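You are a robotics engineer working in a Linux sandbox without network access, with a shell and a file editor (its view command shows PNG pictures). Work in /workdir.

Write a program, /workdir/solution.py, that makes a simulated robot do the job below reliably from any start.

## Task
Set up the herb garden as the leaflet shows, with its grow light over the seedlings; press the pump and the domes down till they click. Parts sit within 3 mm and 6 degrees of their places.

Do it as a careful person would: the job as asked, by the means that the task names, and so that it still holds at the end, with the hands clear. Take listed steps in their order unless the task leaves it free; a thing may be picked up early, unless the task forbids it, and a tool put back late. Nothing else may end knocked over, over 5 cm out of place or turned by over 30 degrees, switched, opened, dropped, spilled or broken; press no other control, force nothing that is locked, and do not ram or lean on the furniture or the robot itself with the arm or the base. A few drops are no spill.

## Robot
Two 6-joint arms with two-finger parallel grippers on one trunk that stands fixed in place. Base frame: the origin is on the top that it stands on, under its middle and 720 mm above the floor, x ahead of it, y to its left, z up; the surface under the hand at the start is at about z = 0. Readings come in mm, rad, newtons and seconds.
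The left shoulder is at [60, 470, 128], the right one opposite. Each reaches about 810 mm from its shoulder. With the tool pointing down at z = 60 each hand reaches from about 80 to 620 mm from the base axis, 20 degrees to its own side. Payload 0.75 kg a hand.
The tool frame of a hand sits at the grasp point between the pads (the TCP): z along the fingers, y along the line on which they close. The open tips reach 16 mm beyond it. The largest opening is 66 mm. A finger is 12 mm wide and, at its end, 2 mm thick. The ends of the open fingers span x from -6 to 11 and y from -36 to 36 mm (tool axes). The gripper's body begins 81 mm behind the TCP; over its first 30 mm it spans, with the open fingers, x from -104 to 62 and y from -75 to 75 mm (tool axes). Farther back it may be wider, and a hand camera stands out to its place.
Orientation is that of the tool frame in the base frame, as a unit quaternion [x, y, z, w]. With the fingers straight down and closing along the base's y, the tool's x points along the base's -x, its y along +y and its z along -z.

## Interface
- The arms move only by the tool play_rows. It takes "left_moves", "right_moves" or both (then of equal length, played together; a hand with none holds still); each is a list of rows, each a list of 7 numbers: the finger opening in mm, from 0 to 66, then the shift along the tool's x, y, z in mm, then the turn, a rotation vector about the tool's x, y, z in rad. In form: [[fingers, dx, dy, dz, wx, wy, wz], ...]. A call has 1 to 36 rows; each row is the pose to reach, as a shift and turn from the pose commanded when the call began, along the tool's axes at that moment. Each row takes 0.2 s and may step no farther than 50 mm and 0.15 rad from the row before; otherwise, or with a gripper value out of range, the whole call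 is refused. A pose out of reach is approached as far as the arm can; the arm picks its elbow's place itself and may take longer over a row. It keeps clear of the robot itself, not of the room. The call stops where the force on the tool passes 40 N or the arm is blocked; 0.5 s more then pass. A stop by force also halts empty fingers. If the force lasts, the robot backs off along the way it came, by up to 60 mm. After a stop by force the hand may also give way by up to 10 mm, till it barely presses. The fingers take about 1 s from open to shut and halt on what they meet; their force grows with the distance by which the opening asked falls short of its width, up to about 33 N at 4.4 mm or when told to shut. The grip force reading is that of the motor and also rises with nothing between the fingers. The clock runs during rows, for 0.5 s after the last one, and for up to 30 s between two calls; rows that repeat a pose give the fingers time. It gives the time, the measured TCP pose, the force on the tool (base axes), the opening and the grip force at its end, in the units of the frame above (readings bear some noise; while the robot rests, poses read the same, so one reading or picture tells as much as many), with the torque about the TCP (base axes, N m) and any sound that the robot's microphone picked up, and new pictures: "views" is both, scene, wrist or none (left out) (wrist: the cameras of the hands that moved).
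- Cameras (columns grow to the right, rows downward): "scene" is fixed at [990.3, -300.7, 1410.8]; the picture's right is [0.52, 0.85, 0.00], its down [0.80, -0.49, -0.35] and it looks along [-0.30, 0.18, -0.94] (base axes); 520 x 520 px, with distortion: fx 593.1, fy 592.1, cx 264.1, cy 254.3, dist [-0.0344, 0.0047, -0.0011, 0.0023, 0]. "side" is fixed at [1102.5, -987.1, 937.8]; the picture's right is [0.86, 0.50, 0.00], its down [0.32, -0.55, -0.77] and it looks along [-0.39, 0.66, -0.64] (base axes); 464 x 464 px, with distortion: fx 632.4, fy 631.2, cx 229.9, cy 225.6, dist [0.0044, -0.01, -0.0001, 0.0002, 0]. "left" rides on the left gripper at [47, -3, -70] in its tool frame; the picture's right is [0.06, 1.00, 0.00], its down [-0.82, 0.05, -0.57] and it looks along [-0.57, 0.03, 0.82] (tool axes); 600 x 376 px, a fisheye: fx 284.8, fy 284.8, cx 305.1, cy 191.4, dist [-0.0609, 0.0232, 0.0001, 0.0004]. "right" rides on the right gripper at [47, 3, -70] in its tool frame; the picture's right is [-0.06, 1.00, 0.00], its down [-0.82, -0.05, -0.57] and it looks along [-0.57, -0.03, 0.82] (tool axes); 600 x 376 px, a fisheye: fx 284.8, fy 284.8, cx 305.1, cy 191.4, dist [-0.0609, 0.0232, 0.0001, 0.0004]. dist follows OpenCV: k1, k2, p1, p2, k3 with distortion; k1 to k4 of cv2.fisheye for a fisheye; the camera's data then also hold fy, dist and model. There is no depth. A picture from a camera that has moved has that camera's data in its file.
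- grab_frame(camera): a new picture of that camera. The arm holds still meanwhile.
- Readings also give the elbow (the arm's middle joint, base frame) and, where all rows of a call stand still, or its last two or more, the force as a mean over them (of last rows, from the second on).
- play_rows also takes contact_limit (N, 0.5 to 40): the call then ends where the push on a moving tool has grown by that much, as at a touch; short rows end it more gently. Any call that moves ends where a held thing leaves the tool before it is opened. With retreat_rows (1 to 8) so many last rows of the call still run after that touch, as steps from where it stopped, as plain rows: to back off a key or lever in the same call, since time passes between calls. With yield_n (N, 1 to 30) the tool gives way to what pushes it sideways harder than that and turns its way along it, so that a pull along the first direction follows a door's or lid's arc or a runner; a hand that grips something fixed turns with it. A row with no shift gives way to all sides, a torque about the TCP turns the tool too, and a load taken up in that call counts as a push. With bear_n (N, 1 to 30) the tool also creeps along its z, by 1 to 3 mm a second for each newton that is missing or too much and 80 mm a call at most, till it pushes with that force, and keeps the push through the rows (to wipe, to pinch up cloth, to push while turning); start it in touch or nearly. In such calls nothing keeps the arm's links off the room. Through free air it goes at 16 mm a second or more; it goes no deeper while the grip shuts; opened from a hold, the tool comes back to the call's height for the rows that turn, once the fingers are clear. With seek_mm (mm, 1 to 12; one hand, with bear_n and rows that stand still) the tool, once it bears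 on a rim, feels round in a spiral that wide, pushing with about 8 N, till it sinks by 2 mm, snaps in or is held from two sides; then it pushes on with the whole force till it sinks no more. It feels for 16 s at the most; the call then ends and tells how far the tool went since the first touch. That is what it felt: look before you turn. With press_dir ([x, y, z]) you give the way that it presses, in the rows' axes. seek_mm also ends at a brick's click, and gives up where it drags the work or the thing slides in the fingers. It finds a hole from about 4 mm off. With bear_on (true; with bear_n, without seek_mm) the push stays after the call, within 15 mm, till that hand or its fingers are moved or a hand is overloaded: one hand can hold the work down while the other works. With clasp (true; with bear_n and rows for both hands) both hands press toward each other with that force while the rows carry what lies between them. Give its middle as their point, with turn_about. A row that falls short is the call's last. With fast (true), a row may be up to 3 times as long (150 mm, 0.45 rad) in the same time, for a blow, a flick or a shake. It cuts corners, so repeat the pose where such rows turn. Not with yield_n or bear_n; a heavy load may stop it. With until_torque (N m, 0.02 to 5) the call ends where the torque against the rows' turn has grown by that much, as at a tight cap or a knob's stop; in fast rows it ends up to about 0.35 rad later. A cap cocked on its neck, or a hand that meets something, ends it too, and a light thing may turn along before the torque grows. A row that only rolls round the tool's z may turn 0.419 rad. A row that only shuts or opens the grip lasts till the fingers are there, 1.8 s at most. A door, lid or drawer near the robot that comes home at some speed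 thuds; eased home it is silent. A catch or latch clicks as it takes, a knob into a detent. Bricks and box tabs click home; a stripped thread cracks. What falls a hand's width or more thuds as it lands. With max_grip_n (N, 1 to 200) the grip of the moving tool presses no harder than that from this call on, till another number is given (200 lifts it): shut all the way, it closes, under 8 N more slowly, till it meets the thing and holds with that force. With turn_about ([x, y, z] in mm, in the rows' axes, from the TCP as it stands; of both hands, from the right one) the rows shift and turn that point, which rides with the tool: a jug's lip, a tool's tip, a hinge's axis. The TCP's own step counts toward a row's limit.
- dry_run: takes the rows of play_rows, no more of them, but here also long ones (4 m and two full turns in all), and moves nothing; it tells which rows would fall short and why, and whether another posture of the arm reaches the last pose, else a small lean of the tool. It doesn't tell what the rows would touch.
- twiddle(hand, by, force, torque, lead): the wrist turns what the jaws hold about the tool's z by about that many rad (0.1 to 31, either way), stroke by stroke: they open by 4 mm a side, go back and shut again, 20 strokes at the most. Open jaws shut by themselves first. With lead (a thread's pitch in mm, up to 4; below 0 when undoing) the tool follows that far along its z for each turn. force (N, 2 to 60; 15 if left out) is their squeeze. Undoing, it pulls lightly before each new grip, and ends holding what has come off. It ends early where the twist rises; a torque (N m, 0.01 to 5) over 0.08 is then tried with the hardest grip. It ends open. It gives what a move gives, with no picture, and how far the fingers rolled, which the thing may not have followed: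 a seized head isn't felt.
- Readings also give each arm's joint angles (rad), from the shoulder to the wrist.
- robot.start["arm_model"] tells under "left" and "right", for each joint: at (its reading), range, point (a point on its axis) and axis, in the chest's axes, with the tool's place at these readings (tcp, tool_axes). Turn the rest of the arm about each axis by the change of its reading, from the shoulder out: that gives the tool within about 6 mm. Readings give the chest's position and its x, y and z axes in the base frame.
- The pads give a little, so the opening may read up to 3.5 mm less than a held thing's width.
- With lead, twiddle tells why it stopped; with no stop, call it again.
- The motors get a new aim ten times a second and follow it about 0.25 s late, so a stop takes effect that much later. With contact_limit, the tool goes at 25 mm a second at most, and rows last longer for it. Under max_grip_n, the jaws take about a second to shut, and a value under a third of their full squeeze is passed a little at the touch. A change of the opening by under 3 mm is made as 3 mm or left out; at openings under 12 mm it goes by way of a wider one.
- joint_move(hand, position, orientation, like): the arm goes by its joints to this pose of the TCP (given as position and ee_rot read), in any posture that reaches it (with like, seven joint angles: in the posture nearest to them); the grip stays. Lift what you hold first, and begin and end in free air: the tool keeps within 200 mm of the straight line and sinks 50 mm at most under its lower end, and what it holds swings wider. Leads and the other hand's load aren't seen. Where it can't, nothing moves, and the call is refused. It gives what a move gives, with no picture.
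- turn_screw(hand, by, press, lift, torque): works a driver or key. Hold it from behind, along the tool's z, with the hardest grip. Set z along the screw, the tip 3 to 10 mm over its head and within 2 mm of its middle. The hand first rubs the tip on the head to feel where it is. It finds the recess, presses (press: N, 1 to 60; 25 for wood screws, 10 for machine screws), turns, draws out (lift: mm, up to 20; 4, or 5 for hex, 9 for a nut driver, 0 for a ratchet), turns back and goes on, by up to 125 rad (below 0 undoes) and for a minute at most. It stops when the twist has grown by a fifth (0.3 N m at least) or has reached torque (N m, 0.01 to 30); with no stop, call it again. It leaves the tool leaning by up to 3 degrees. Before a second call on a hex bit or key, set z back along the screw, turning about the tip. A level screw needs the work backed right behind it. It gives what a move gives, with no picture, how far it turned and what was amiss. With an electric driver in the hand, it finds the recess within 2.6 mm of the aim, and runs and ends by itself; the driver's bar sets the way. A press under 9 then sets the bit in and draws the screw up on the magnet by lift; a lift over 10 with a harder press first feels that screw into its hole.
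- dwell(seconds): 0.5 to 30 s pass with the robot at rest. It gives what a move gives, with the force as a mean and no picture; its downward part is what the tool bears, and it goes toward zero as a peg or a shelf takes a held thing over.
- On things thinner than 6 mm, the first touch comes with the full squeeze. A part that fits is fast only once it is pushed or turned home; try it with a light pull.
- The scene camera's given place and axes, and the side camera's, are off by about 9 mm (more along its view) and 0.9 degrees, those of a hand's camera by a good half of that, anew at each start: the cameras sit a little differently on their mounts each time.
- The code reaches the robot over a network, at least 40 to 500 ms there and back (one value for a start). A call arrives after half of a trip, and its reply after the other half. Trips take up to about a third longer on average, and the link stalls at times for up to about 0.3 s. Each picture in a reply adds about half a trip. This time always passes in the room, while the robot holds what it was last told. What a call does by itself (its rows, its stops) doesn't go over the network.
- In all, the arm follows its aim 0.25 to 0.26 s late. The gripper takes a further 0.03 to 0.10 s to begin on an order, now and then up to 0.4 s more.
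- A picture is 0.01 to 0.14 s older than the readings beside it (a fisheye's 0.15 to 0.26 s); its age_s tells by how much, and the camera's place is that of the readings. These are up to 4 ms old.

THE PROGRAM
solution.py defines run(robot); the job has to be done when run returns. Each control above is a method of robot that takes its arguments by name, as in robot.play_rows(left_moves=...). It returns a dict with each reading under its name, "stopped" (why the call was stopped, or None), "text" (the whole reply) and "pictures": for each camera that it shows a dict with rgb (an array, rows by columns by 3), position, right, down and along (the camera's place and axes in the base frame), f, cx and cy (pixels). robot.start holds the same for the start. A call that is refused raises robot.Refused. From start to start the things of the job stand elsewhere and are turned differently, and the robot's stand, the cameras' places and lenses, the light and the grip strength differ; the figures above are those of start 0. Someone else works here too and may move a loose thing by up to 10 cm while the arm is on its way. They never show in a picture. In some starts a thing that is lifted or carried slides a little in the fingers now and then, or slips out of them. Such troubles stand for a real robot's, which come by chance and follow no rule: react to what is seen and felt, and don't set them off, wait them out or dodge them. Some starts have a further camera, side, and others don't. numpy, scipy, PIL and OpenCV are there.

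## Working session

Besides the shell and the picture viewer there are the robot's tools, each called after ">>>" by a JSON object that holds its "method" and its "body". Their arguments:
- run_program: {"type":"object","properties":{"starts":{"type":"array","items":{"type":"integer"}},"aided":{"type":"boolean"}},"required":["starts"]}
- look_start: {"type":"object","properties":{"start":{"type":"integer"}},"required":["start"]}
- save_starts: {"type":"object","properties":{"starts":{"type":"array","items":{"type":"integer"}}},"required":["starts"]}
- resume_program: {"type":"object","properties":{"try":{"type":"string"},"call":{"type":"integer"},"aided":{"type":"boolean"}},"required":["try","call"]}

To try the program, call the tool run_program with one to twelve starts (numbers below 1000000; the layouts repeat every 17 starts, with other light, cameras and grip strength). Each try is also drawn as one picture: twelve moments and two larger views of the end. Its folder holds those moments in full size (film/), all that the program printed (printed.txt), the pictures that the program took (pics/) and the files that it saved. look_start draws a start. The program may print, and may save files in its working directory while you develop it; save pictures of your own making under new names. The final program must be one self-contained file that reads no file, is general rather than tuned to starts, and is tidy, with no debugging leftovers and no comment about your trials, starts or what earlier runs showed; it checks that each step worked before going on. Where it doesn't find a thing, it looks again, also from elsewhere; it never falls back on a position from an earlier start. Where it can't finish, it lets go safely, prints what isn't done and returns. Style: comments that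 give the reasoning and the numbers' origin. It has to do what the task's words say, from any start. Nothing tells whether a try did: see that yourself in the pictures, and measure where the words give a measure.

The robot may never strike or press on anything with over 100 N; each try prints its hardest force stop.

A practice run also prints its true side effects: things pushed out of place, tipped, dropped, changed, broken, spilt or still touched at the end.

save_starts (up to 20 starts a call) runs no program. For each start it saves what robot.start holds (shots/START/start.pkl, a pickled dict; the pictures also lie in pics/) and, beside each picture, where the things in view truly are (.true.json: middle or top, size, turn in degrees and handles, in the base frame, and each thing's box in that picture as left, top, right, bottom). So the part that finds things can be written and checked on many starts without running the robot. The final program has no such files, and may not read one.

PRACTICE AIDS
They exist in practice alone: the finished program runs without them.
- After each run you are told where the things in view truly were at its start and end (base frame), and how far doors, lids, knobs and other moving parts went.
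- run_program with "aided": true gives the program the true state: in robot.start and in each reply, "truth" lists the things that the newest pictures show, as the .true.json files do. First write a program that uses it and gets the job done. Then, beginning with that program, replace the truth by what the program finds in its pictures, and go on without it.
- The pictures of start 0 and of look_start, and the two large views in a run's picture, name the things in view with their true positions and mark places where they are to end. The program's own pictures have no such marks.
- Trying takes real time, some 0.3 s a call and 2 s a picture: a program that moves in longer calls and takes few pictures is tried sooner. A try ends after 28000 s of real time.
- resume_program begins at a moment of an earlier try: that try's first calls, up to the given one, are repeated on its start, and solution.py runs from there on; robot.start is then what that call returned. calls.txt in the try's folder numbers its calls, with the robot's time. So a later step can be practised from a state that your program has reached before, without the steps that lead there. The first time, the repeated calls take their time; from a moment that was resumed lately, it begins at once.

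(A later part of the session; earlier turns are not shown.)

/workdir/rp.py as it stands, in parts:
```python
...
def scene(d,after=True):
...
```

```bash
cd /workdir && cat src/90_job*
```

```text
# --------------------------------------------------------------------- the job

CLICKS = ("pump", "dome")
DROPPED_IN = ("pot", "seedling")        # they taper, and so find their own middle
HOVER = 6.0                             # a part is lined up this far over a mouth; closer, shadows blur its outline
# Where a part that sticks at a mouth is tried next (mm): the fits have about a millimetre of play all round.
TAPS = [np.zeros(3)] * 3 + [radius * rot_z(angle * DEG) @ X for radius, angles in ((1.2, (0, 180, 90, 270)), (2.4, (45, 225, 135, 315)))
                            for angle in angles]
TRIES = 14                              # steps and retries for one part


def only(grasp, width):
    return grasp[None], np.array([width]), np.zeros(1)


def swing(pads, angle):
    """The move of a part that turns by so many degrees round the line on which the pads close."""
    return pads @ pose(axes=rot_y(angle * DEG)) @ inverse(pads)


def slacks(views):
    """How far (mm) the cameras may give way in a fit of a held part: not its own hand's, which comes first."""
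    return [0.01] + [1.5] * (len(views) - 1)


class Gardener(Watcher):
    """Takes the parts one by one and puts them into the tank."""

    def __init__(self, robot):
        super().__init__(robot)
        self.seats = {}                 # where each part in the garden belongs, in the tank's frame
        self.origins = {}               # where each part last lay on the table
        self.tried = []                 # each arm and tool pose with which a part was gone for
        self.stop = None                # the held part's next stop, if that isn't the garden
        self.measured_by = None         # the arm that last measured the tank
        self.measured = None            # and the pose that it found

    # ------------------------------------------------------------ taking

    def plan(self, part, seat):
        """The arm and grasp with which to take a part, and the part's next stop; None if there is no way.
        The stop is None for the garden, else a pose with the grasp, if any, that takes the part over there."""
        grasps = grasps_of(part.kind)
        start, end = Station(self, part, part.pose, grasps), Station(self, part, self.tank.pose @ seat, grasps, final=True)
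        for side, tool in self.tried:       # the part still lies there, so a grip like that one came to nothing
            unlike = (start.tools - tool) * [1, 1, 1, 0.02]
            start.costs[SIDES.index(side)] += ramp(np.sqrt(np.square(unlike).sum((-2, -1))), 0.8, 0.3)
        legs, cost = plan_for(self, part, self.tank, start, end)
        passing = part.kind in BALANCE and cost > 2 * LEG + 1 and hand_over_for(self, part, start, end)
        if passing and passing[-1] < cost + 2:
            (side, grasp, twin), taker, frame, cost = passing
            stop = frame, (start.grasps[taker[1]], start.widths[taker[1]])
        elif legs:
            _, (side, grasp, twin), station, _ = legs[0]
            stop = None if station is end else (station.pose, None)
        else:
            return None
        return self.arms[SIDES[side]], (twins_of(part.kind)[twin] @ start.grasps[grasp], start.widths[grasp]), stop

    def grip(self, arm, part, grasp, width):
        """Measure a part, come at it, look once more and close the fingers on it."""
        planned = part.pose
        arm.fingers(opening_for(width))
        views = self.inspect(arm, part)
        if turn_between(part.kind, planned, part.pose) > 12 * DEG:
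            raise Trouble(f"the {part.kind} lies otherwise than it seemed")
        self.go(arm, joints_for(arm.side, part.pose @ grasp @ BACKED))
        if not self.refit(part, views + [self.look(arm)], FINE):
            raise Trouble(f"the {part.kind} has moved")
        arm.settle(part.pose @ grasp @ BACKED, 2)
        arm.straight(part.pose @ grasp @ pose(-3 * Z), step=8)
        arm.settle(part.pose @ grasp, 1)
        arm.width = width
        arm.fingers(0, max_grip_n=SQUEEZE[part.kind])
        if not arm.holds():
            arm.fingers(opening_for(width))
            arm.straight(arm.tool @ BACKED)
            raise Trouble(f"the fingers missed the {part.kind}")
        # The closing fingers have drawn the part to their middle.
        in_hand = inverse(arm.tool) @ part.pose
        arm.held = part
        arm.in_hand = arm.gripped = shifted(in_hand, -(in_hand @ grasp)[1, 3] * Y)

    def let_go(self, arm, opening):
        arm.held = None
        arm.fingers(opening)

    def in_hand_freedom(self, arm):
        """Between the pads a part slides, mostly downward, and turns round the line on which they close;
        a long one also droops."""
        if not arm.holds():
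            raise Trouble(f"the {arm.held.kind} has slipped out")
        tool, droop = arm.tool, 3 if arm.held.kind in BALANCE else 1
        pads = tool @ pose(CONTACT, rot_y(np.arctan2(tool[2, 0], tool[2, 2])))
        return Freedom([arm.held], pads, [droop, 2 + droop, droop, 1, 0.5, 3], tool @ arm.gripped)

    def follow_slip(self, arm, views, moves):
        """The light can slide and turn between the pads by more than a fit seeks, and its post has edges enough for a fit to
        catch on a wrong one. So fits are also begun after each of these moves; one that is borne out clearly better is kept."""
        part, merits, frames = arm.held, [], []
        for move in (np.eye(4), *moves):
            part.pose = move @ arm.tool @ arm.in_hand
            fit([self.in_hand_freedom(arm)], views, self.scenery, FINE, slacks(views))
            merits.append(part.support - 0.07 * bool(merits))
            frames.append(part.pose)
        if np.argmax(merits):
            arm.in_hand = arm.gripped = inverse(arm.tool) @ frames[np.argmax(merits)]
        part.pose = arm.tool @ arm.in_hand

    def follow_swing(self, arm, views):
        """A lightly held part can swing round between the pads, further than a fit seeks. Pictures then bear out a quarter of
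        its outline instead of three quarters; so fits are begun at other angles, and one that is clearly better is kept."""
        part, freedom, before = arm.held, self.in_hand_freedom(arm), arm.tool @ arm.in_hand
        fit([freedom], views, self.scenery, COARSE[1:], slacks(views))
        least, best = max(part.support + 0.15, 0.5), before
        for angle in range(-75, 76, 15) if part.support < 0.75 else ():
            part.pose = swing(freedom.pivot, angle) @ before
            fit([Freedom([part], freedom.pivot, [6, 8, 6, 2, 1, 3])], views, self.scenery, COARSE, slacks(views))
            if part.support > least:
                least, best = part.support, part.pose
                arm.in_hand = arm.gripped = inverse(arm.tool) @ best
        part.pose = best
        if turn_between(part.kind, before, best) > 10 * DEG:        # the hand's poses have to be planned anew
            raise Trouble(f"the {part.kind} has swung round in the fingers")

    def own_view(self, arm):
        """A picture from the hand that holds a part."""
        view = self.look(arm)
        if arm.held.kind == "light":
            self.follow_slip(arm, [view], [pose(-drop * Z) for drop in (5, 10, 15, 20)])
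        elif arm.held.kind in DROPPED_IN:
            self.follow_swing(arm, [view])
        return view

    def check_hold(self, arm):
        """See how the part sits in the hand."""
        view = self.own_view(arm)
        fit([self.in_hand_freedom(arm)], [view], self.scenery, COARSE[1:], 0.01)
        arm.in_hand = inverse(arm.tool) @ arm.held.pose

    def twin_for(self, arm, frame, final=False):
        """The twin in which the held part, as it really sits in the hand, can be brought to a pose; or None."""
        entry = Station(self, arm.held, frame, only(inverse(arm.in_hand), arm.width), final).choose(arm.side)
        return entry and twins_of(arm.held.kind)[entry[2]]

    def hand_over(self, giver, frame, grasp, width):
        part, taker = giver.held, self.other(giver)
        self.go(giver, joints_for(giver.side, frame @ inverse(giver.in_hand)))
        self.check_hold(giver)
        self.grip(taker, part, grasp, width)
        self.stop = None
        self.let_go(giver, opening_for(giver.width))
        giver.straight(giver.tool @ BACKED)
        self.park(giver)
        self.check_hold(taker)

    def places_for(self, arm, wished):
        """Poses on the table for the held part: the wished ones, where it lay, then any."""
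        yield from [*wished, *self.origins.get(arm.held, ())]
        for anywhere in (False, True):
            yield from (spot.pose for spot in spots_for(self, arm.held, self.tank, only(inverse(arm.in_hand), arm.width), anywhere))

    def set_down(self, arm, *wished, gaps=(0, 12)):
        """Put the held part on the table; with a gap under it if the fingers would be in the way. Tells whether there was a place."""
        for gap, frame in ((gap, frame) for gap in gaps for frame in self.places_for(arm, wished)):
            twin = self.twin_for(arm, shifted(frame, gap * Z))
            if twin is not None:
                break
        else:
            return False
        frame = shifted(frame, gap * Z) @ twin
        self.go(arm, joints_for(arm.side, shifted(frame, LIFT * Z) @ inverse(arm.in_hand)))
        self.check_hold(arm)
        goal = frame @ inverse(arm.in_hand)
        arm.settle(shifted(goal, (BOARD + 4) * Z), 2)
        arm.lower(shifted(goal, -7 * Z), 4)
        arm.relax()
        self.let_go(arm, opening_for(arm.width))
        arm.straight(arm.tool @ BACKED)
        return True

    def draw_tank(self):
        """Drag the open tank by a wall toward the arms, back the way that it was moved; by less than the 5 cm
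        that would put it out of place. Tells whether there was a way."""
        tank, grasps = self.tank, grasps_of("tank")
        back = (self.first_place - tank.centre) * [1, 1, 0]
        goal = shifted(tank.pose, 44 * (unit(back) if back[0] < -20 else -X))
        legs, _ = cheapest(Station(self, tank, tank.pose, grasps), [], Station(self, tank, goal, grasps))
        skin = apply(goal, tank.shape.skin)
        if not legs or any(thing.distance(skin, 10).min() < 3 for thing in self.things if thing not in self.garden):
            return False
        side, grasp, _ = legs[0][1]
        arm, self.measured_by = self.arms[SIDES[side]], None
        self.park(self.other(arm))
        self.grip(arm, tank, grasps[0][grasp], grasps[1][grasp])
        try:
            arm.straight(shifted(arm.tool, (goal - tank.pose)[:3, 3] * [1, 1, 0]), step=4, free=False)
            arm.relax()
        finally:
            self.let_go(arm, opening_for(arm.width))
            for part in self.garden[1:]:
                part.pose = tank.pose @ self.seats[part]
        arm.straight(arm.tool @ BACKED)
        self.measure_garden(arm)
        return True

    def nudge(self, part):
        """Push a part that no hand can close on toward more room, and look where it has got to."""
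        for arm in sorted(self.arms.values(), key=lambda arm: norm(SHOULDER[arm.side] - part.centre)):
            self.measure_garden(arm)
            self.park(self.other(arm))
            self.inspect(arm, part)
            stroke = stroke_for(self, arm.side, part, self.tank)
            if stroke:
                break
        else:
            return
        begin, end = stroke
        arm.fingers(0, max_grip_n=5)
        try:
            self.go(arm, joints_for(arm.side, begin @ BACKED))
            arm.settle(begin @ BACKED, 1.5)
            arm.straight(begin, step=6, free=False)
            arm.straight(end, step=3, free=False)
            arm.straight(end @ BACKED, free=False)
            part.pose = shifted(part.pose, (end - begin)[:3, 3])
            self.park(arm)
        finally:
            self.measured_by = None
        arm.fingers(OPEN)
        self.find_again(part)

    # --------------------------------------------------------- putting in

    def measure_garden(self, arm):
        if self.measured_by is not arm:
            self.measured_by = None
            self.park(self.other(arm))
            self.inspect(arm, self.tank)
            self.measured_by, self.measured = arm, self.tank.pose

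    def host(self, kind, seat):
        """The pot onto which a dome goes."""
        pots = [thing for thing in self.garden if thing.kind == "pot" and kind == "dome"]
        return min(pots, key=lambda pot: norm(self.seats[pot][:3, 3] - seat[:3, 3]), default=None)

    def target(self, kind, seat):
        """The pose for a part in the base frame. A dome's follows its pot, which has some play in the deck."""
        frame, host = self.tank.pose @ seat, self.host(kind, seat)
        if host:
            frame[:2, 3] = apply(host.pose, 50 * Z)[:2]
        return frame

    def tool_at(self, arm, seat, height, offset=0):
        """The tool's pose that has the held part so high over its seat."""
        return shifted(self.target(arm.held.kind, seat), height * Z + offset) @ inverse(arm.in_hand)

    def height(self, arm, seat):
        """How high the held part's foot is over its seat, at its highest corner."""
        return local(self.target(arm.held.kind, seat), apply(arm.held.pose, arm.held.foot))[:, 2].max()

    def reached(self, arm, seat, stands):
        """The height after a touch. A long part turns in the fingers rather than hold the hand up, so it is looked at."""
        if arm.held.kind in BALANCE:
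            self.sight(arm, seat, stands, COARSE[1:])
        return self.height(arm, seat)

    def sight(self, arm, seat, stands, reaches=FINE, least=0.2):
        """Measure the held part and the garden in the same pictures. The hand's own camera can't tell
        distances along its view, so the other hand's camera looks from the side, at each of its stands."""
        part, host, watcher = arm.held, self.host(arm.held.kind, seat), self.other(arm)

        def adjust_to(views):
            freedoms = [Freedom(self.garden, pose(apply(self.tank.pose, RIM * Z)), [0.2, 0.2, 0.5, 1.5, 1.5, 0.8], self.measured),
                        self.in_hand_freedom(arm)]
            if host:
                freedoms.append(Freedom([host], host.pose @ pose(45 * Z), [0.5, 0.5, 0.01, 0.7, 0.7, 0.5], self.tank.pose @ self.seats[host]))
            fit(freedoms, views, self.scenery, reaches, slacks(views))
            arm.in_hand = inverse(arm.tool) @ part.pose

        views = [self.own_view(arm)]
        adjust_to(views)
        if part.kind in DROPPED_IN and verdict(part, 0.35) is False:
            raise Misfit(f"the {part.kind} sits otherwise in the fingers than it should")
        verdicts = [verdict(self.tank, least)]
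        for stand in sorted(stands, key=lambda q: np.abs(q - watcher.q).max()):
            if np.abs(stand - watcher.q).max() > 0.05:
                self.go(watcher, stand)
            # The two arms disagree by some millimetres, so first the other camera is put where its picture says.
            side = self.look(watcher)
< truncated lines 293-313 >
...0] @ BACKED, tools[2])
                   for piece in arm_pieces(arm.side, joints_for(arm.side, tool), parting(part.kind, arm.width)) if not np.isnan(piece.pose).any()]
        points = apply(shifted(self.target(part.kind, seat), (mouth + 3) * Z), part.foot)
        steep = 0.5 if points[:, 2].max() < self.table + RIM else 0.8 if part.kind == "light" else 1.0
        stands, earlier = [], [types.SimpleNamespace(place=(tools[0] @ arm.camera)[:3, 3])]
        with self.keeping_off(ghosts):
            for _ in range(2 if part.kind in BALANCE else 1):
                if self.take_stand(watcher, part, points, 150 + 60 * (part.kind == "deck"), earlier, steep):
                    stands.append(watcher.q)
                    earlier.append(types.SimpleNamespace(place=(watcher.tool @ watcher.camera)[:3, 3]))
        return stands

    def line_up(self, arm, seat, stands, height, offset=0):
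        """Hold the part so high over its seat; look again after any large correction."""
        for _ in range(3):
            self.sight(arm, seat, stands)
            miss = norm((arm.held.pose[:3, 3] - self.target(arm.held.kind, seat)[:3, 3] - offset)[:2])
            arm.settle(self.tool_at(arm, seat, height, offset), 0.9)
            if miss < 3:
                return

    def add_to_garden(self, part, seat):
        part.pose = self.target(part.kind, seat)
        self.garden.append(part)
        self.seats[part] = seat

    def stop_before(self, arm, posture, places):
        """A posture with the held part at the same height over one of these places in the tank's frame, and a plain free way
        on to the given posture; or None. The hand swings round with the arm, or else keeps its heading."""
        tool = forward(arm.side, posture)
        for place, share in itertools.product(apply(self.tank.pose, places), (1, 0)):
            place = tool[:3, 3] + (place - apply(tool @ arm.in_hand, arm.held.middle)) * [1, 1, 0]
            headings = [np.arctan2(*(point - SHOULDER[arm.side])[1::-1]) for point in (tool[:3, 3], place)]
            stop = joints_for(arm.side, pose(place, rot_z(share * (headings[1] - headings[0])) @ tool[:3, :3]))
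            if np.isfinite(strain(stop)) and np.abs(stop - posture).max() < 1.5:
                ends = list(zip((stop, posture), self.arm_gaps(arm, [stop, posture])))
                if ends[0][1] > MARGIN and self.stretch(arm, stop, posture, ends) is not None:
                    return stop
        return None

    def bring(self, arm, goal):
        """Carry the held part to a posture over the garden. A dome that fell on the plants would tumble off and roll like a
        wheel; so where there is room it goes round the tank's end and along its near side, away from the table's edge."""
        way = [goal]
        if arm.held.kind == "dome":
            begin, end = (local(self.tank.pose, apply(tool @ arm.in_hand, arm.held.middle)) for tool in (arm.tool, forward(arm.side, goal)))
            along, near = np.sign(begin[0] - end[0]) * X, -np.sign(self.tank.pose[0, 1]) * Y
            # The tank reaches up to 152 by 57 mm from its middle and a dome 27; the arm's arcs bulge by some 25 mm.
            beside = [end * X + ahead * along + aside * near for ahead, aside in ((0, 115), (0, 95), (45, 95))]
            corner = [180 * along + aside * near for aside in (115, 75)]
            for places in (beside, corner) if abs(begin[0]) > 180 else (beside,) if begin @ near > 70 else ():
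                stop = self.stop_before(arm, way[0], places)
                way = way if stop is None else [stop] + way
        for posture in way:
            self.go(arm, posture)

    def insert(self, arm, seat):
        """Put the held part into its place and let it go."""
        part, kind = arm.held, arm.held.kind
        self.measure_garden(arm)
        twin = self.twin_for(arm, self.target(kind, seat), final=True)
        if twin is None:
            raise Misfit(f"the {kind} can't go in as it is held")
        seat = seat @ twin
        # A first look is taken from over the whole garden, in case that has been moved.
        top = max(thing.corners[:, 2].max() for thing in self.garden) - self.target(kind, seat)[2, 3]
        self.bring(arm, raised(arm.side, joints_for(arm.side, self.tool_at(arm, seat, CLEAR[kind])), max(0, top + 15 - CLEAR[kind])))
        stands = self.watch(arm, seat)
        self.sight(arm, seat, stands, COARSE[1:], 0.35)
        self.go(arm, joints_for(arm.side, self.tool_at(arm, seat, CLEAR[kind])))
        clear = self.tool_at(arm, seat, CLEAR[kind])[2, 3]
        try:
            self.line_up(arm, seat, stands, CLEAR[kind] if kind == "dome" else MOUTHS[kind][0] + HOVER)
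            if kind in DROPPED_IN:
                arm.lower(self.tool_at(arm, seat, lift_for(kind, inverse(arm.in_hand), arm.width) or -3), 12)
            else:
                for mouth in MOUTHS[kind]:
                    self.enter(arm, seat, stands, mouth)
            arm.relax()
            self.let_go(arm, parting(kind, arm.width))
            self.add_to_garden(part, seat)
        finally:
            if kind == "light" and not arm.held:        # its bar is over the fingers
                arm.straight(arm.tool @ BACKED, step=9)
            else:
                arm.rise(clear - arm.tool[2, 3])
        self.park(self.other(arm))

    def enter(self, arm, seat, stands, mouth):
        """Feel for a mouth with the held part, and after the last one take it all the way home."""
        kind, clicks = arm.held.kind, arm.clicks
        # Aimed so much too deep, a part that misses the mouth bears on the rim with about 3 N.
        depth = 5 if kind == "deck" else 7
        for offset in TAPS:
            arm.straight(self.tool_at(arm, seat, mouth + HOVER, offset), step=6, free=False)
            self.line_up(arm, seat, stands, mouth + HOVER, offset)
            arm.straight(self.tool_at(arm, seat, mouth - depth, offset), step=4, free=False)
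            if self.reached(arm, seat, stands) < mouth - 2 and (mouth != MOUTHS[kind][-1] or self.press_home(arm, seat, stands, offset, clicks)):
                return
        raise Misfit(f"the {kind} won't go in")

    def press_home(self, arm, seat, stands, offset, clicks):
        """Lower the held part till it bears, and push it straight down, harder and harder, till it clicks or,
        if it has no catch, is at the bottom. Tells whether it is."""
        kind = arm.held.kind

        def home():
            return arm.clicks > clicks if kind in CLICKS else self.reached(arm, seat, stands) < 3

        # Under a hard push the hand slides 1 mm toward its shoulder and would drag a dome's pot along; so it is aimed further out.
        out = unit((arm.tool[:3, 3] - SHOULDER[arm.side]) * [1, 1, 0]) * (kind == "dome")
        # The catches take up to 25 N, and the joints' friction up to 8 N more.
        for force in (7, 12, 16, 20, 24, 27, 30, 33, 33) if kind in CLICKS else (5, 8, 8):
            if force < 11 and self.height(arm, seat) > 0:
                arm.lower(self.tool_at(arm, seat, -4, offset), 10)
            done = home()
            if done or kind == "deck" or (kind in CLICKS and self.height(arm, seat) > 6):
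                break
            # The robot's own limit of 40 N, friction included, may end a push.
            with contextlib.suppress(Stopped):
                aim = self.tool_at(arm, seat, self.height(arm, seat), offset + out)
                arm.push(joints_for(arm.side, aim), arm.held.pose[:3, 3], -force * Z)
        else:
            done = home()
        arm.relax()
        return done

    def offset(self, part):
        """How far a part, as last measured, lies off its seat. The light leans in its socket, so its foot counts."""
        point = part.middle * (part.kind != "light")
        return apply(part.pose, point) - apply(self.tank.pose @ self.seats[part], point)

    def sits(self, part):
        """Whether a part is down on its seat within the task's 3 mm and 6 degrees. Sideways a seat leaves under 2 mm
        of play, less than a faint outline can be measured to; so there only a plain miss counts."""
        offset = self.offset(part)
        return norm(offset[:2]) < 6 and -5 < offset[2] < 3 and turn_between(part.kind, part.pose, self.tank.pose @ self.seats[part]) < 6 * DEG

    def confirm(self, arm, part):
        """Measure a part that was let go; if it doesn't sit in its place, it counts as loose again."""
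        views, points = [], some_points(part)
        points = points[points[:, 2] > self.table + (DECK_TOP if len(self.garden) > 4 else 0)]
        for _ in range(2):
            views = self.study(arm, part, points, 140 + 0.5 * part.radius, 2, views)
            fit([Freedom(self.garden, pose(apply(self.tank.pose, RIM * Z)), [0.3, 0.3, 2, 3, 3, 2]),
                 Freedom([part], pose(part.centre), [3, 3, 3, 2, 2, 3])], views, self.scenery, COARSE[1:])
            self.measured_by, self.measured = arm, self.tank.pose
            if verdict(part) is not False and self.sits(part):
                # It rests level on its seat, so only where it lies within its play is worth keeping.
                part.pose = shifted(self.tank.pose @ self.seats[part], np.clip(self.offset(part), -1.2, 1.2) * [1, 1, 0])
                return
        self.garden.remove(part)
        if verdict(part) is False:
            self.find_again(part)
        raise Trouble(f"the {part.kind} doesn't sit in its place")

    # ------------------------------------------------------------ the whole

    def at_tank(self, part):
        """Whether a part lies in the tank, on it or against it."""
        return (np.abs(local(self.tank.pose, part.centre)[:2]) < [150, 70]).all()

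    def take(self, kind, seat, begun):
        """Choose a loose part of a kind and a way to take it; one that was begun with comes first."""
        loose = [thing for thing in self.things if thing.kind == kind and thing not in self.garden]
        loose = [thing for thing in loose if self.at_tank(thing)] or loose      # it would be in the others' way
        # A part that lies needs a slanting hand at the tank, for which there is more room early on.
        loose.sort(key=lambda thing: (thing is not begun, thing.pose[2, 2] > 0.9, norm(thing.centre - self.tank.centre)))
        for part in loose:
            plan = self.plan(part, seat)
            if plan:
                return part, *plan
        # Beyond x = 500 a hand may not reach the tank's floor.
        if not (len(self.garden) < 4 and self.tank.centre[0] > 500 and self.draw_tank()):
            self.nudge(loose[0])
        raise Trouble(f"no way to take a {kind}")

    def lift(self, arm, part, grasp):
        # The hand that is to put the part in measures the garden while it is still empty.
        if not self.stop or self.stop[1]:
            self.measure_garden(self.other(arm) if self.stop else arm)
        self.park(self.other(arm))
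        self.tried.append((arm.side, part.pose @ grasp[0]))
        self.grip(arm, part, *grasp)
        if not self.at_tank(part):
            self.origins[part] = [part.pose]
        arm.rise(LIFT)
        self.check_hold(arm)

    def recover(self, part, seat, afresh):
        """After a step has failed: find a part that has slipped out; to begin afresh, set down one that hasn't."""
        arm = self.holder(part)
        if arm is None:
            return
        arm.relax()
        if arm.holds():
            if afresh:
                self.park(self.other(arm))
                self.set_down(arm)
            return
        self.let_go(arm, arm.width)
        if norm((part.pose - self.target(part.kind, seat))[:2, 3]) > 20:
            self.find_again(part)
        else:       # it may have fallen into its place; if it has a catch, it is taken again to be pressed home
            self.add_to_garden(part, seat)
            self.confirm(arm, part)
            if part.kind in CLICKS:
                self.garden.remove(part)

    def install(self, kind, seat):
        """Bring a part to a seat, by way of the table or the other hand if need be."""
        part, troubles = None, []
        for _ in range(TRIES):
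            try:
                if troubles and part:
                    self.recover(part, seat, len(troubles) > 1 or isinstance(troubles[-1], Misfit))
                    if part in self.garden:
                        return
                if not (part and self.holder(part)):
                    troubles = []
                    part, arm, grasp, self.stop = self.take(kind, seat, part)
                    self.lift(arm, part, grasp)
                if self.stop and not self.stop[1]:
                    if not self.set_down(self.holder(part), self.stop[0]):
                        raise Trouble(f"no place to set the {kind} down")
                    continue
                if self.stop:
                    self.hand_over(self.holder(part), self.stop[0], *self.stop[1])
                arm = self.holder(part)
                self.insert(arm, seat)
                self.confirm(arm, part)
                return
            except Lost:
                raise
            except MISHAPS as trouble:
                print(f"{trouble}; trying again")
                troubles.append(trouble)
        raise Trouble(f"the {kind} could not be put in")

    def work(self):
        """The leaflet's steps, in their order."""
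        self.survey()
        for kind, place in (("float", TUBE), ("pump", 0 * X), ("deck", 0 * X)):
            self.install(kind, pose(place + LEVEL[kind] * Z))
        for kind in ("pot", "seedling", "dome"):
            # The hole furthest from the parts comes first, so that no part is carried over another.
            supply = np.mean([thing.centre for thing in self.things if thing.kind == kind], 0)
            for x in sorted(HOLES, key=lambda x: -norm(apply(self.tank.pose, x * X) - supply)):
                self.install(kind, pose(x * X + LEVEL[kind] * Z))
        self.install("light", pose(SOCKET + LEVEL["light"] * Z))

    def withdraw(self):
        """Set down whatever is still held, and take the hands clear."""
        for arm in self.arms.values():
            with contextlib.suppress(*MISHAPS):
                if arm.held and arm.holds():
                    self.set_down(arm, gaps=(0, 12, 40, 80))
        for arm in self.arms.values():
            with contextlib.suppress(*MISHAPS):
                self.park(arm)

    def undone(self):
        """The parts that are not in the garden."""
        counts = {kind: STOCK[kind] - sum(part.kind == kind for part in self.garden) for kind in LEVEL}
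        return [f"{count} x {kind}" for kind, count in counts.items() if count]


def run(robot):
    gardener = Gardener(robot)
    try:
        gardener.work()
    except MISHAPS as trouble:
        print("Stopped:", trouble)
    gardener.withdraw()
    print("Not put in: " + ", ".join(gardener.undone()) if gardener.undone() else "The herb garden is set up.")
```

```bash
cd /workdir && cat src/65_search*; ./py - <<'E'
from PIL import Image
ims=[Image.open(f'runs/032_start3004/probe_{n}.png') for n in ('scene','side','left','right')]
W=Image.new('RGB',(1200,900))
W.paste(ims[0],(0,0));W.paste(ims[1],(600,0));W.paste(ims[2],(0,524));W.paste(ims[3],(600,524))
W.save('/tmp/probe.png')
E
```

```text
# ------------------------------------------------------------------ search
# A point inside a thing shows the thing's colour in every picture, while other points do so only
# in some. So the mean likeness over all pictures fills a volume in which the shapes can be sought.

VOXEL = np.array([5.0, 5.0, 7.0])


@functools.cache
def template(kind, rest):
    """Points in and round a resting thing, with the colour to test and the weight of each."""
    shape, frame = SHAPES[kind], resting(kind, RESTS[kind][rest], np.zeros(3))
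    corners = apply(frame, shape.corners)
    low, high = corners.min(0) - [16, 16, -1.5], np.minimum(corners.max(0) + [16, 16, 0], [999, 999, 95])
    points = np.random.default_rng(0).uniform(low, high, (30000, 3))
    own = local(frame, points)
    depths = np.maximum.reduceat(own @ shape.planes[:, :3].T + shape.planes[:, 3], shape.starts, axis=1)
    colours = np.array(shape.colours)[depths.argmin(1)]
    colours[colours == COLOURS.index("metal")] = COLOURS.index("white")      # from above it mirrors the ceiling
    hull = ConvexHull(shape.corners).equations
    inside = depths.min(1) < 0
    outside = (depths.min(1) > 5) & (depths.min(1) < 16) & (((own @ hull[:, :3].T + hull[:, 3]).max(1) > 5) | (kind == "light"))
    if kind == "leaflet":       # only the sheet counts, and its ends tell as much as its long foot
        before = own @ unit([1, 0, LEAFLET_LEAN])
        inside &= before > -10
        outside &= (before > -10) & ((np.abs(own[:, 1]) > 213) | (np.arange(len(own)) % 16 == 0))
    chosen, weights = [], []
    for colour in np.unique(colours[inside]):
        # A small piece of a rare colour tells more than its size would have it.
        piece = np.flatnonzero(inside & (colours == colour))
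        chosen += list(piece[:100])
        weights += [len(piece) ** 0.3 / len(piece[:100])] * len(piece[:100])
    rim = np.flatnonzero(outside)[:130]
    return (points[np.r_[chosen, rim]], colours[np.r_[chosen, rim]],
            np.r_[np.array(weights) / np.sum(weights), np.full(len(rim), -0.8 / len(rim))])


class Volume:
    """How much each colour fills the space over a part of the table."""

    def __init__(self, views, low, high, base, masks=()):
        self.views, self.base = views, base
        self.low = np.r_[low, base + VOXEL[2] / 2]
        size = np.r_[np.ceil((np.array(high) - low) / VOXEL[:2]), 14].astype(int)
        self.points = (self.low + np.indices(size).reshape(3, -1).T * VOXEL).astype(np.float32)
        filled = np.zeros((len(COLOURS), len(self.points)), np.float32)
        count = np.full(len(self.points), 0.3, np.float32)
        for view in views:
            seen = local(view.pose, self.points)
            index = np.flatnonzero(seen[:, 2] > 0.57 * norm(seen))
            column, row = np.round(view.pixels_of(seen[index])).astype(int).T
            inside = np.flatnonzero((column >= 0) & (row >= 0) & (column < view.rgb.shape[1]) & (row < view.rgb.shape[0]))
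            inside = inside[free_pixels(view, masks)[row[inside], column[inside]] > 0]
            index, tint = index[inside], tints(view)[row[inside], column[inside]]
            weight = np.minimum(300 / norm(seen[index]), 1.3) ** 2
            count[index] += weight
            for k, colour in enumerate(COLOURS[:-1]):
                filled[k, index] += weight * likeness(colour, tint)
        for shoulder in SHOULDER.values():      # the arms' dark feet are no parts
            filled[:, norm(self.points[:, :2] - shoulder[:2]) < 150] = 0
        self.filled = (filled / count).reshape(-1, *size)
        self.filled[COLOURS.index("paper")] **= 4       # so vague a colour counts only where all pictures agree

    def take_out(self, thing):
        """What a known thing explains can't be another."""
        own = local(thing.pose, self.points)
        filled = self.filled.reshape(len(COLOURS), -1)
        taken = np.flatnonzero(((own > thing.low - 5) & (own < thing.high + 5)).all(1))
        if thing.kind == "tank":        # the space between its walls looks white from all sides
            filled[np.ix_([COLOURS.index("white"), COLOURS.index("paper")], taken)] = 0
        colours = np.arange(len(COLOURS)) if thing.kind == "leaflet" else np.r_[thing.shape.colours, COLOURS.index("paper")]
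        filled[np.ix_(np.unique(colours), taken[thing.shape.distance(own[taken]) < 5])] = 0

    def guesses(self, kind, last):
        """Poses in which the shape fits best, with their scores, best first. If the thing's last pose is given, places
        more than 110 mm from it count for less, and a tank is taken to be turned much the same way."""
        margin = int(Thing(kind, np.eye(4)).radius / VOXEL[0]) + 6
        length, width, height = self.filled.shape[1:]
        padded = {colour: np.pad(self.filled[colour].transpose(2, 0, 1), ((0, 0), (margin,) * 2, (margin,) * 2))
                  for colour in np.unique(template(kind, 0)[1])}
        found, prior = [], np.zeros((length, width), np.float32)
        if last is not None:
            centre = apply(last, Thing(kind, last).middle)
            prior -= 0.002 * np.maximum(norm(self.points[::height, :2] - centre[:2]) - 110, 0).reshape(length, width)
        if kind == "leaflet":       # it stands behind the work, and would else be taken for the tank
            prior -= 0.002 * np.maximum(self.points[::height, 0] - 250, 0).reshape(length, width)
        for rest, axes in enumerate(RESTS[kind]):
            points, colours, weights = template(kind, rest)
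            turns = 1 if kind in ROUND and abs(axes[2, 2]) > 0.99 else 72 if margin > 20 else 18
            yaws = np.arange(turns) * 2 * np.pi / turns
            if kind == "leaflet":       # it stands with its back to the trunk
                yaws = np.arange(-25, 26, 5) * DEG
            elif "tank" in kind and last is not None:
                yaws = np.arctan2(last[1, 0], last[0, 0]) + np.arange(-15, 16, 5) * DEG
            for yaw in yaws:
                cells = np.round(points @ rot_z(yaw).T / VOXEL - [0, 0, 0.5]).astype(int) + [margin, margin, 0]
                score = prior.copy()
                for (i, j, k), colour, weight in zip(cells, colours, weights.astype(np.float32)):
                    score += weight * padded[colour][min(k, height - 1), i:i + length, j:j + width]
                for _ in range(3):      # something else of its colours may well fit better than the thing itself
                    i, j = np.unravel_index(score.argmax(), score.shape)
                    place = np.r_[self.low[:2] + (i, j) * VOXEL[:2], self.base]
                    found.append((float(score[i, j]), resting(kind, rot_z(yaw) @ axes, place)))
                    score[max(i - margin, 0):i + margin, max(j - margin, 0):j + margin] = -9
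        return sorted(found, key=lambda guess: -guess[0])


def turn_between(kind, a, b):
    """The angle between two poses of a thing, as far as its symmetry lets it show."""
    if kind in ROUND:
        return angle_between(a[:3, 2], b[:3, 2])
    twins = [b, b @ pose(axes=rot_z(np.pi))] if kind == "pump" else [b]
    return min(norm(twist_to(a, twin)[:3]) for twin in twins)


def best_views(thing, views, scenery, most):
    """The views that show the most of a thing, from the closest."""
    worth = [len(contour(thing.shape, thing.pose, view, screens(thing, view, scenery))[0]) / norm(thing.centre - view.place) for view in views]
    return [views[i] for i in np.argsort(worth)[::-1][:most] if worth[i] > 0]


def presence(thing, views, scenery):
    """How much the pictures show the thing's own colours where it is thought to be; None if they don't show that place."""
    points, colours, weights = template(thing.kind, 0)
    inside = weights > 0
    points = apply(thing.pose @ inverse(resting(thing.kind, RESTS[thing.kind][0], np.zeros(3))), points[inside])
    colours, weights, shown, total = colours[inside], weights[inside], 0.0, 0.0
    for view in views:
        seen = in_picture(view, points) & (norm(points - view.place) < 450)
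        seen[seen] = ~hidden(view.place, points[seen], screens(thing, view, scenery))
        if seen.any():
            tint = sample(tints(view), view.project(points[seen])[None])[0]
            shown += sum((weights[seen] * likeness(COLOURS[colour], tint))[colours[seen] == colour].sum() for colour in set(colours))
            total += weights[seen].sum()
    return shown / total if total > 0.5 else None


def deck_mark(frame, view, others):
    """How well a picture shows the deck's small hole where a pose has it: above 0 if it does."""
    angles = np.arange(12) * np.pi / 6
    ring = np.c_[np.cos(angles), np.sin(angles), 0 * angles]
    points = apply(frame, np.vstack([TUBE + 1.5 * ring + 2 * Z, TUBE + 10 * ring + 4 * Z]))
    if angle_between(view.place - points[0], frame[:3, 2]) > 1 or not in_picture(view, points).all() or hidden(view.place, points, others).any():
        return 0.0
    mint = likeness("mint", sample(tints(view), view.project(points)[None])[0])
    return np.median(mint[12:]) * (0.6 - mint[:12].mean())


def pump_mark(frame, view, others):
    """The same for the pump's blue outlet, which its body hides from below."""
    points = apply(frame, [(x, y, 28.5) for x in (-2, 0, 2) for y in (-2, 0, 2)])
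    if angle_between(view.place - points[4], frame[:3, 2]) > 1.6 or not in_picture(view, points).all() or hidden(view.place, points, others).any():
        return 0.0
    return likeness("blue", sample(tints(view), view.project(points)[None])[0]).max() - 0.3


# Parts whose outline is the same after a half turn: that turn, and the mark that tells the two apart.
LOOK_ALIKES = {"deck": (pose(axes=rot_z(np.pi)), deck_mark), "pump": (pose(23.3 * Z, OVER), pump_mark)}


def set_way_round(thing, views, scenery):
    """Turn a part the way that the pictures show its mark. Tells whether that is the other way."""
    if thing.kind not in LOOK_ALIKES:
        return False
    half_turn, mark = LOOK_ALIKES[thing.kind]
    votes = [sum(mark(frame, view, screens(thing, view, scenery)) * min(220 / norm(thing.centre - view.place), 1) ** 2 for view in views)
             for frame in (thing.pose, thing.pose @ half_turn)]
    if votes[1] < votes[0] + 0.15:
        return False
    thing.pose = thing.pose @ half_turn
    return True


def candidate(kind, frame, views, scenery):
    """A thing fitted to the pictures from a guess at its pose. Its support is void unless its colours show there too."""
    thing = Thing(kind, frame)
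    closest = best_views(thing, views, scenery, 5)
    tilt = {"tank": 0.3, "closed tank": 0.3, "leaflet": 0.3, "deck": 4, "light": 3}.get(kind, 12)
    wide = 4 if kind == "leaflet" else 2 if "tank" in kind else 1
    fit([Freedom([thing], pose(thing.centre), [tilt, tilt, 10, 6 * wide, 6 * wide, 4])], closest, scenery, np.geomspace(9 * wide, 1.5, 6 + wide), 1.2)
    if set_way_round(thing, views, scenery):
        fit([Freedom([thing], pose(thing.centre), [2] * 6)], closest, scenery, (3, 2, 1.5), 1.2)
    thing.support *= (presence(thing, closest, scenery) or 0) > (0.25 if "tank" in kind else 0.4)      # shade greys the tank's white
    return thing


def search(kind, volume, scenery, last=None):
    """The best candidate for a thing in the volume, fitted to the pictures, or None."""
    guesses = volume.guesses(kind, last)
    least = max(0.12 if last is None else 0.03, 0.65 * guesses[0][0])
    starts = []
    for score, frame in sorted(guesses, key=lambda guess: guess[1][2, 2] < 0.99):       # upright is always tried
        twin = any(turn_between(kind, frame, other) < 0.6 and norm(frame[:3, 3] - other[:3, 3]) < 40 for _, other in starts)
        if score > least and not twin and len(starts) < 12:
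            starts.append((score, frame))
    if kind in BALANCE or "tank" in kind:       # a long edge can catch on its own shadow, so the best are also begun a little aside
        starts += [(score, shifted(frame, rot_z(angle) @ (11, 0, 0))) for score, frame in starts[:2] for angle in np.arange(6) * np.pi / 3]
    best, best_merit = None, 0.0
    for score, frame in starts:
        thing = candidate(kind, frame, volume.views, scenery)
        if thing.support > (0.45 if kind == "dome" else 0.5) and thing.support + 0.5 * score > best_merit:
            best, best_merit = thing, thing.support + 0.5 * score
        if best and best.support > 0.8:
            break
    return best
```

View /tmp/probe.png

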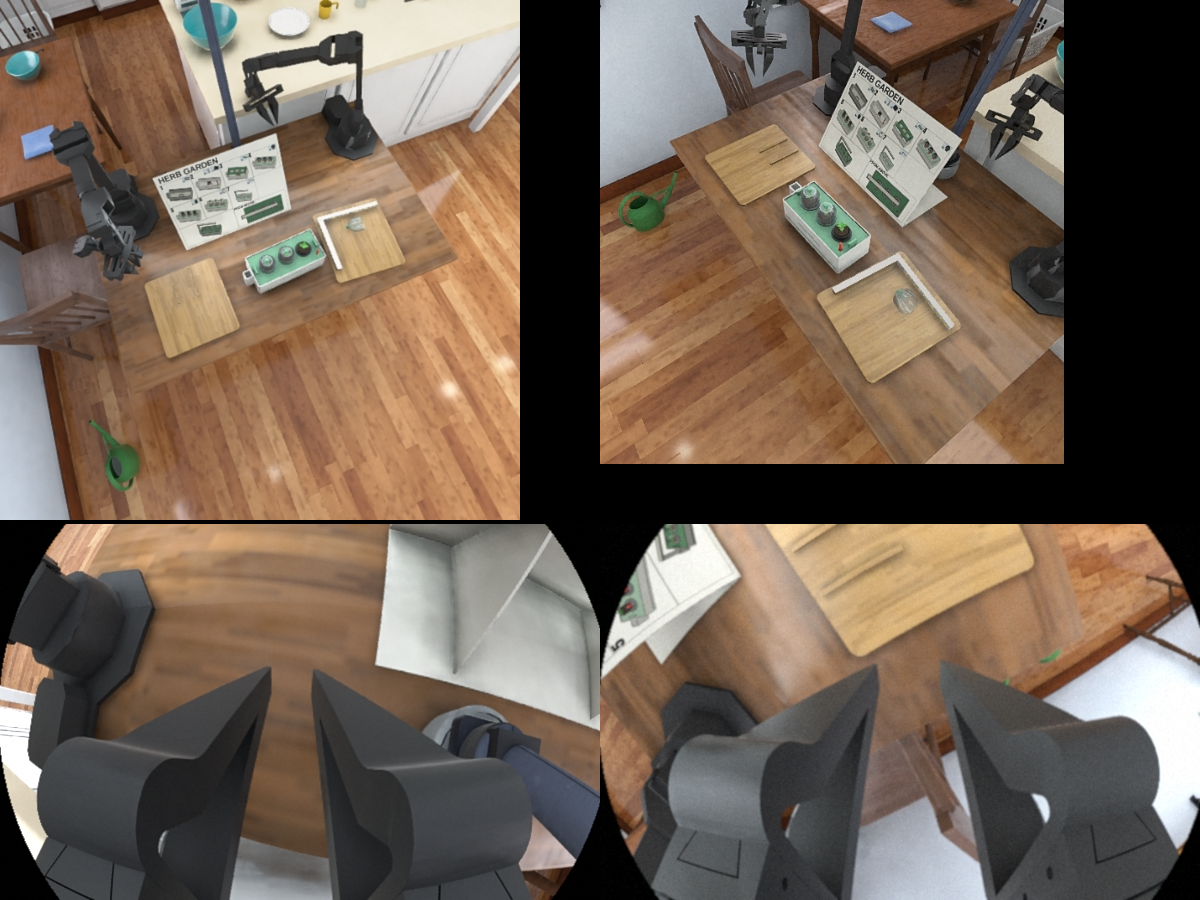

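```bash
cd /workdir && cat runs/032_start3004/printed.txt; tail -5 runs/032_start3004/calls.txt; cat /tmp/t3.py; cat ds.py
```

```text
{'left_position': [-4.8, 142.5, 184.0], 'left_ee_rot': [0.926, 0.076, 0.364, -0.065], 'left_ft_force': [-0.9, -1.1, 0.3], 'left_wrist_torque': [-0.29, 0.58, -0.09], 'left_width': 14.0, 'left_finger_force': 0.1, 'left_joint angles': [2.07, 0.222, 0.0, 1.616, -0.545, 1.841, -0.908], 'left_elbow': [0.9, 361.0, 407.9], 'right_position': [391.3, -441.8, 273.0]}
802 1520.5 s play_rows
803 1520.6 s grab_frame
804 1520.8 s grab_frame
805 1521.0 s grab_frame
806 1521.2 s grab_frame
from ds import *
def search2(kind, volume, scenery, last=None, most=12):
    guesses = volume.guesses(kind, last)
    least = max(0.12 if last is None else 0.03, 0.65 * guesses[0][0])
    starts = []
    for score, frame in sorted(guesses, key=lambda guess: guess[1][2, 2] < 0.99):
        twin = any(turn_between(kind, frame, other) < 0.6 and norm(frame[:3, 3] - other[:3, 3]) < 40 for _, other in starts)
        if score > least and not twin and len(starts) < most:
            starts.append((score, frame))
    out=[]
    for score, frame in starts:
        t = candidate(kind, frame, volume.views, scenery); out.append((score,t))
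    return out
R=[]
for s in sys.argv[2:]:
    run='031_start300'+s
    PS,F=passes(run)
    for i,P in enumerate(PS):
        G,V,S=load(P,F); reach=(160,330,1000)[P['k']]; pl=P['place']; line_='%s %d p%d '%(s,i,P['k'])
        for masks in ((),S):
            t0=time.process_time()
            vol=Volume(V,np.maximum(pl[:2]-reach,TABLE_LOW),np.minimum(pl[:2]+reach,TABLE_HIGH),G.table+BOARD/2,masks)
            for t in S: vol.take_out(t)
            out=search2('dome',vol,S,pose(pl-30*Z) if reach<1000 else None,36)
            ok=[any(norm((t.centre-k)[:2])<20 for k in P['true']) for _,t in out]
            for n in (12,36):
                tr=max([t.support for (_,t),o in list(zip(out,ok))[:n] if o],default=0); fa=max([t.support for (_,t),o in list(zip(out,ok))[:n] if not o],default=0)
                line_+=' | %.2f/%.2f'%(tr,fa); R.append((s,i,bool(masks),n,tr,fa))
            line_+=' t%.0f'%(time.process_time()-t0)
        print(line_,flush=True)
pickle.dump(R,open(sys.argv[1],'wb'))
"""dataset of find_again passes for domes"""
from rp import *
import re
def passes(run):
    F=fits(run); out=[]; cur=None; true=[]; step=0; ALL=[]
    for l in open(f'/workdir/runs/{run}/log.txt'):
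        m=re.match(r' *(\d+) +\d+ +(.*)',l)
        if not m: continue
        c,t=int(m[1]),m[2]
        if t.startswith('TRUE ['):
            for a,tl in re.findall(r'\[([-\d ]+)\] t(\d+)',t): ALL.append((c,np.array(list(map(int,a.split()))),int(tl)))
        if t.startswith('######## step'): step=int(t.split()[2])
        if t.startswith('find_again dome'):
            cur=dict(run=run,c0=c,place=np.array(list(map(float,re.search(r'\[(.*)\]',t)[1].split()))),step=step,k=0,true={})
        elif t.startswith('TRUE [') and cur:
            for a,tl in re.findall(r'\[([-\d ]+)\] t(\d+)',t):
                p=np.array(list(map(int,a.split()))); key=next((k for k in cur['true'] if norm(p-k)<8),tuple(p)); cur['true'][key]=int(tl)
        elif t.startswith('search dome') and cur:
            if out and out[-1]['c1']==c: out[-1]['res']=t[12:]; continue
            n=max(n for n,d in F.items() if d['calls']<=cur['c0'])
            out.append(dict(cur,c1=c,res=t[12:],fit=n,true=dict(cur['true']))); cur['k']+=1
        elif cur and t.startswith(('=plan','TROUBLE','lift')): cur=None
    for P in out:
        P['true']={}
        for c,p,tl in ALL:
            if P['c0']-18<=c<=P['c1']+9 and tl>60 and p[2]<40 and all(norm(p-k)>8 for k in P['true']): P['true'][tuple(map(int,p))]=tl
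    return out,F
def load(P,F):
    G=checkpoint(P['run'],P['step']); V=recorded(P['run'],G,P['c0']+1,P['c1'])
    for v in V:
        if v.name=='left': v.cover[0]=Thing('fingers',v.cover[0].pose,hand_shape(14,False))
    d=F[P['fit']]; TH={i:Thing(k,b) for i,(k,a,b) in d['things'].items()}
    S=[TH[i] for i in d['scenery'] if not(TH[i].kind=='dome' and norm(TH[i].centre-P['place'])<3)]
    return G,V,S
```

```bash
cd /workdir && ls shots | head -30; ./py - <<'E'
from PIL import Image
import glob,os
ds=sorted(os.listdir('shots'),key=int)[:12]
W=Image.new('RGB',(4*390,3*390))
for i,d in enumerate(ds):
    f=glob.glob(f'shots/{d}/pics/*scene.png')[0]
    W.paste(Image.open(f).resize((390,390)),(i%4*390,i//4*390))
W.save('/tmp/m.png')
E
```

```text
0
1
10
1007
11
12
13
14
15
16
2
3
4
5
6
7
8
9
```

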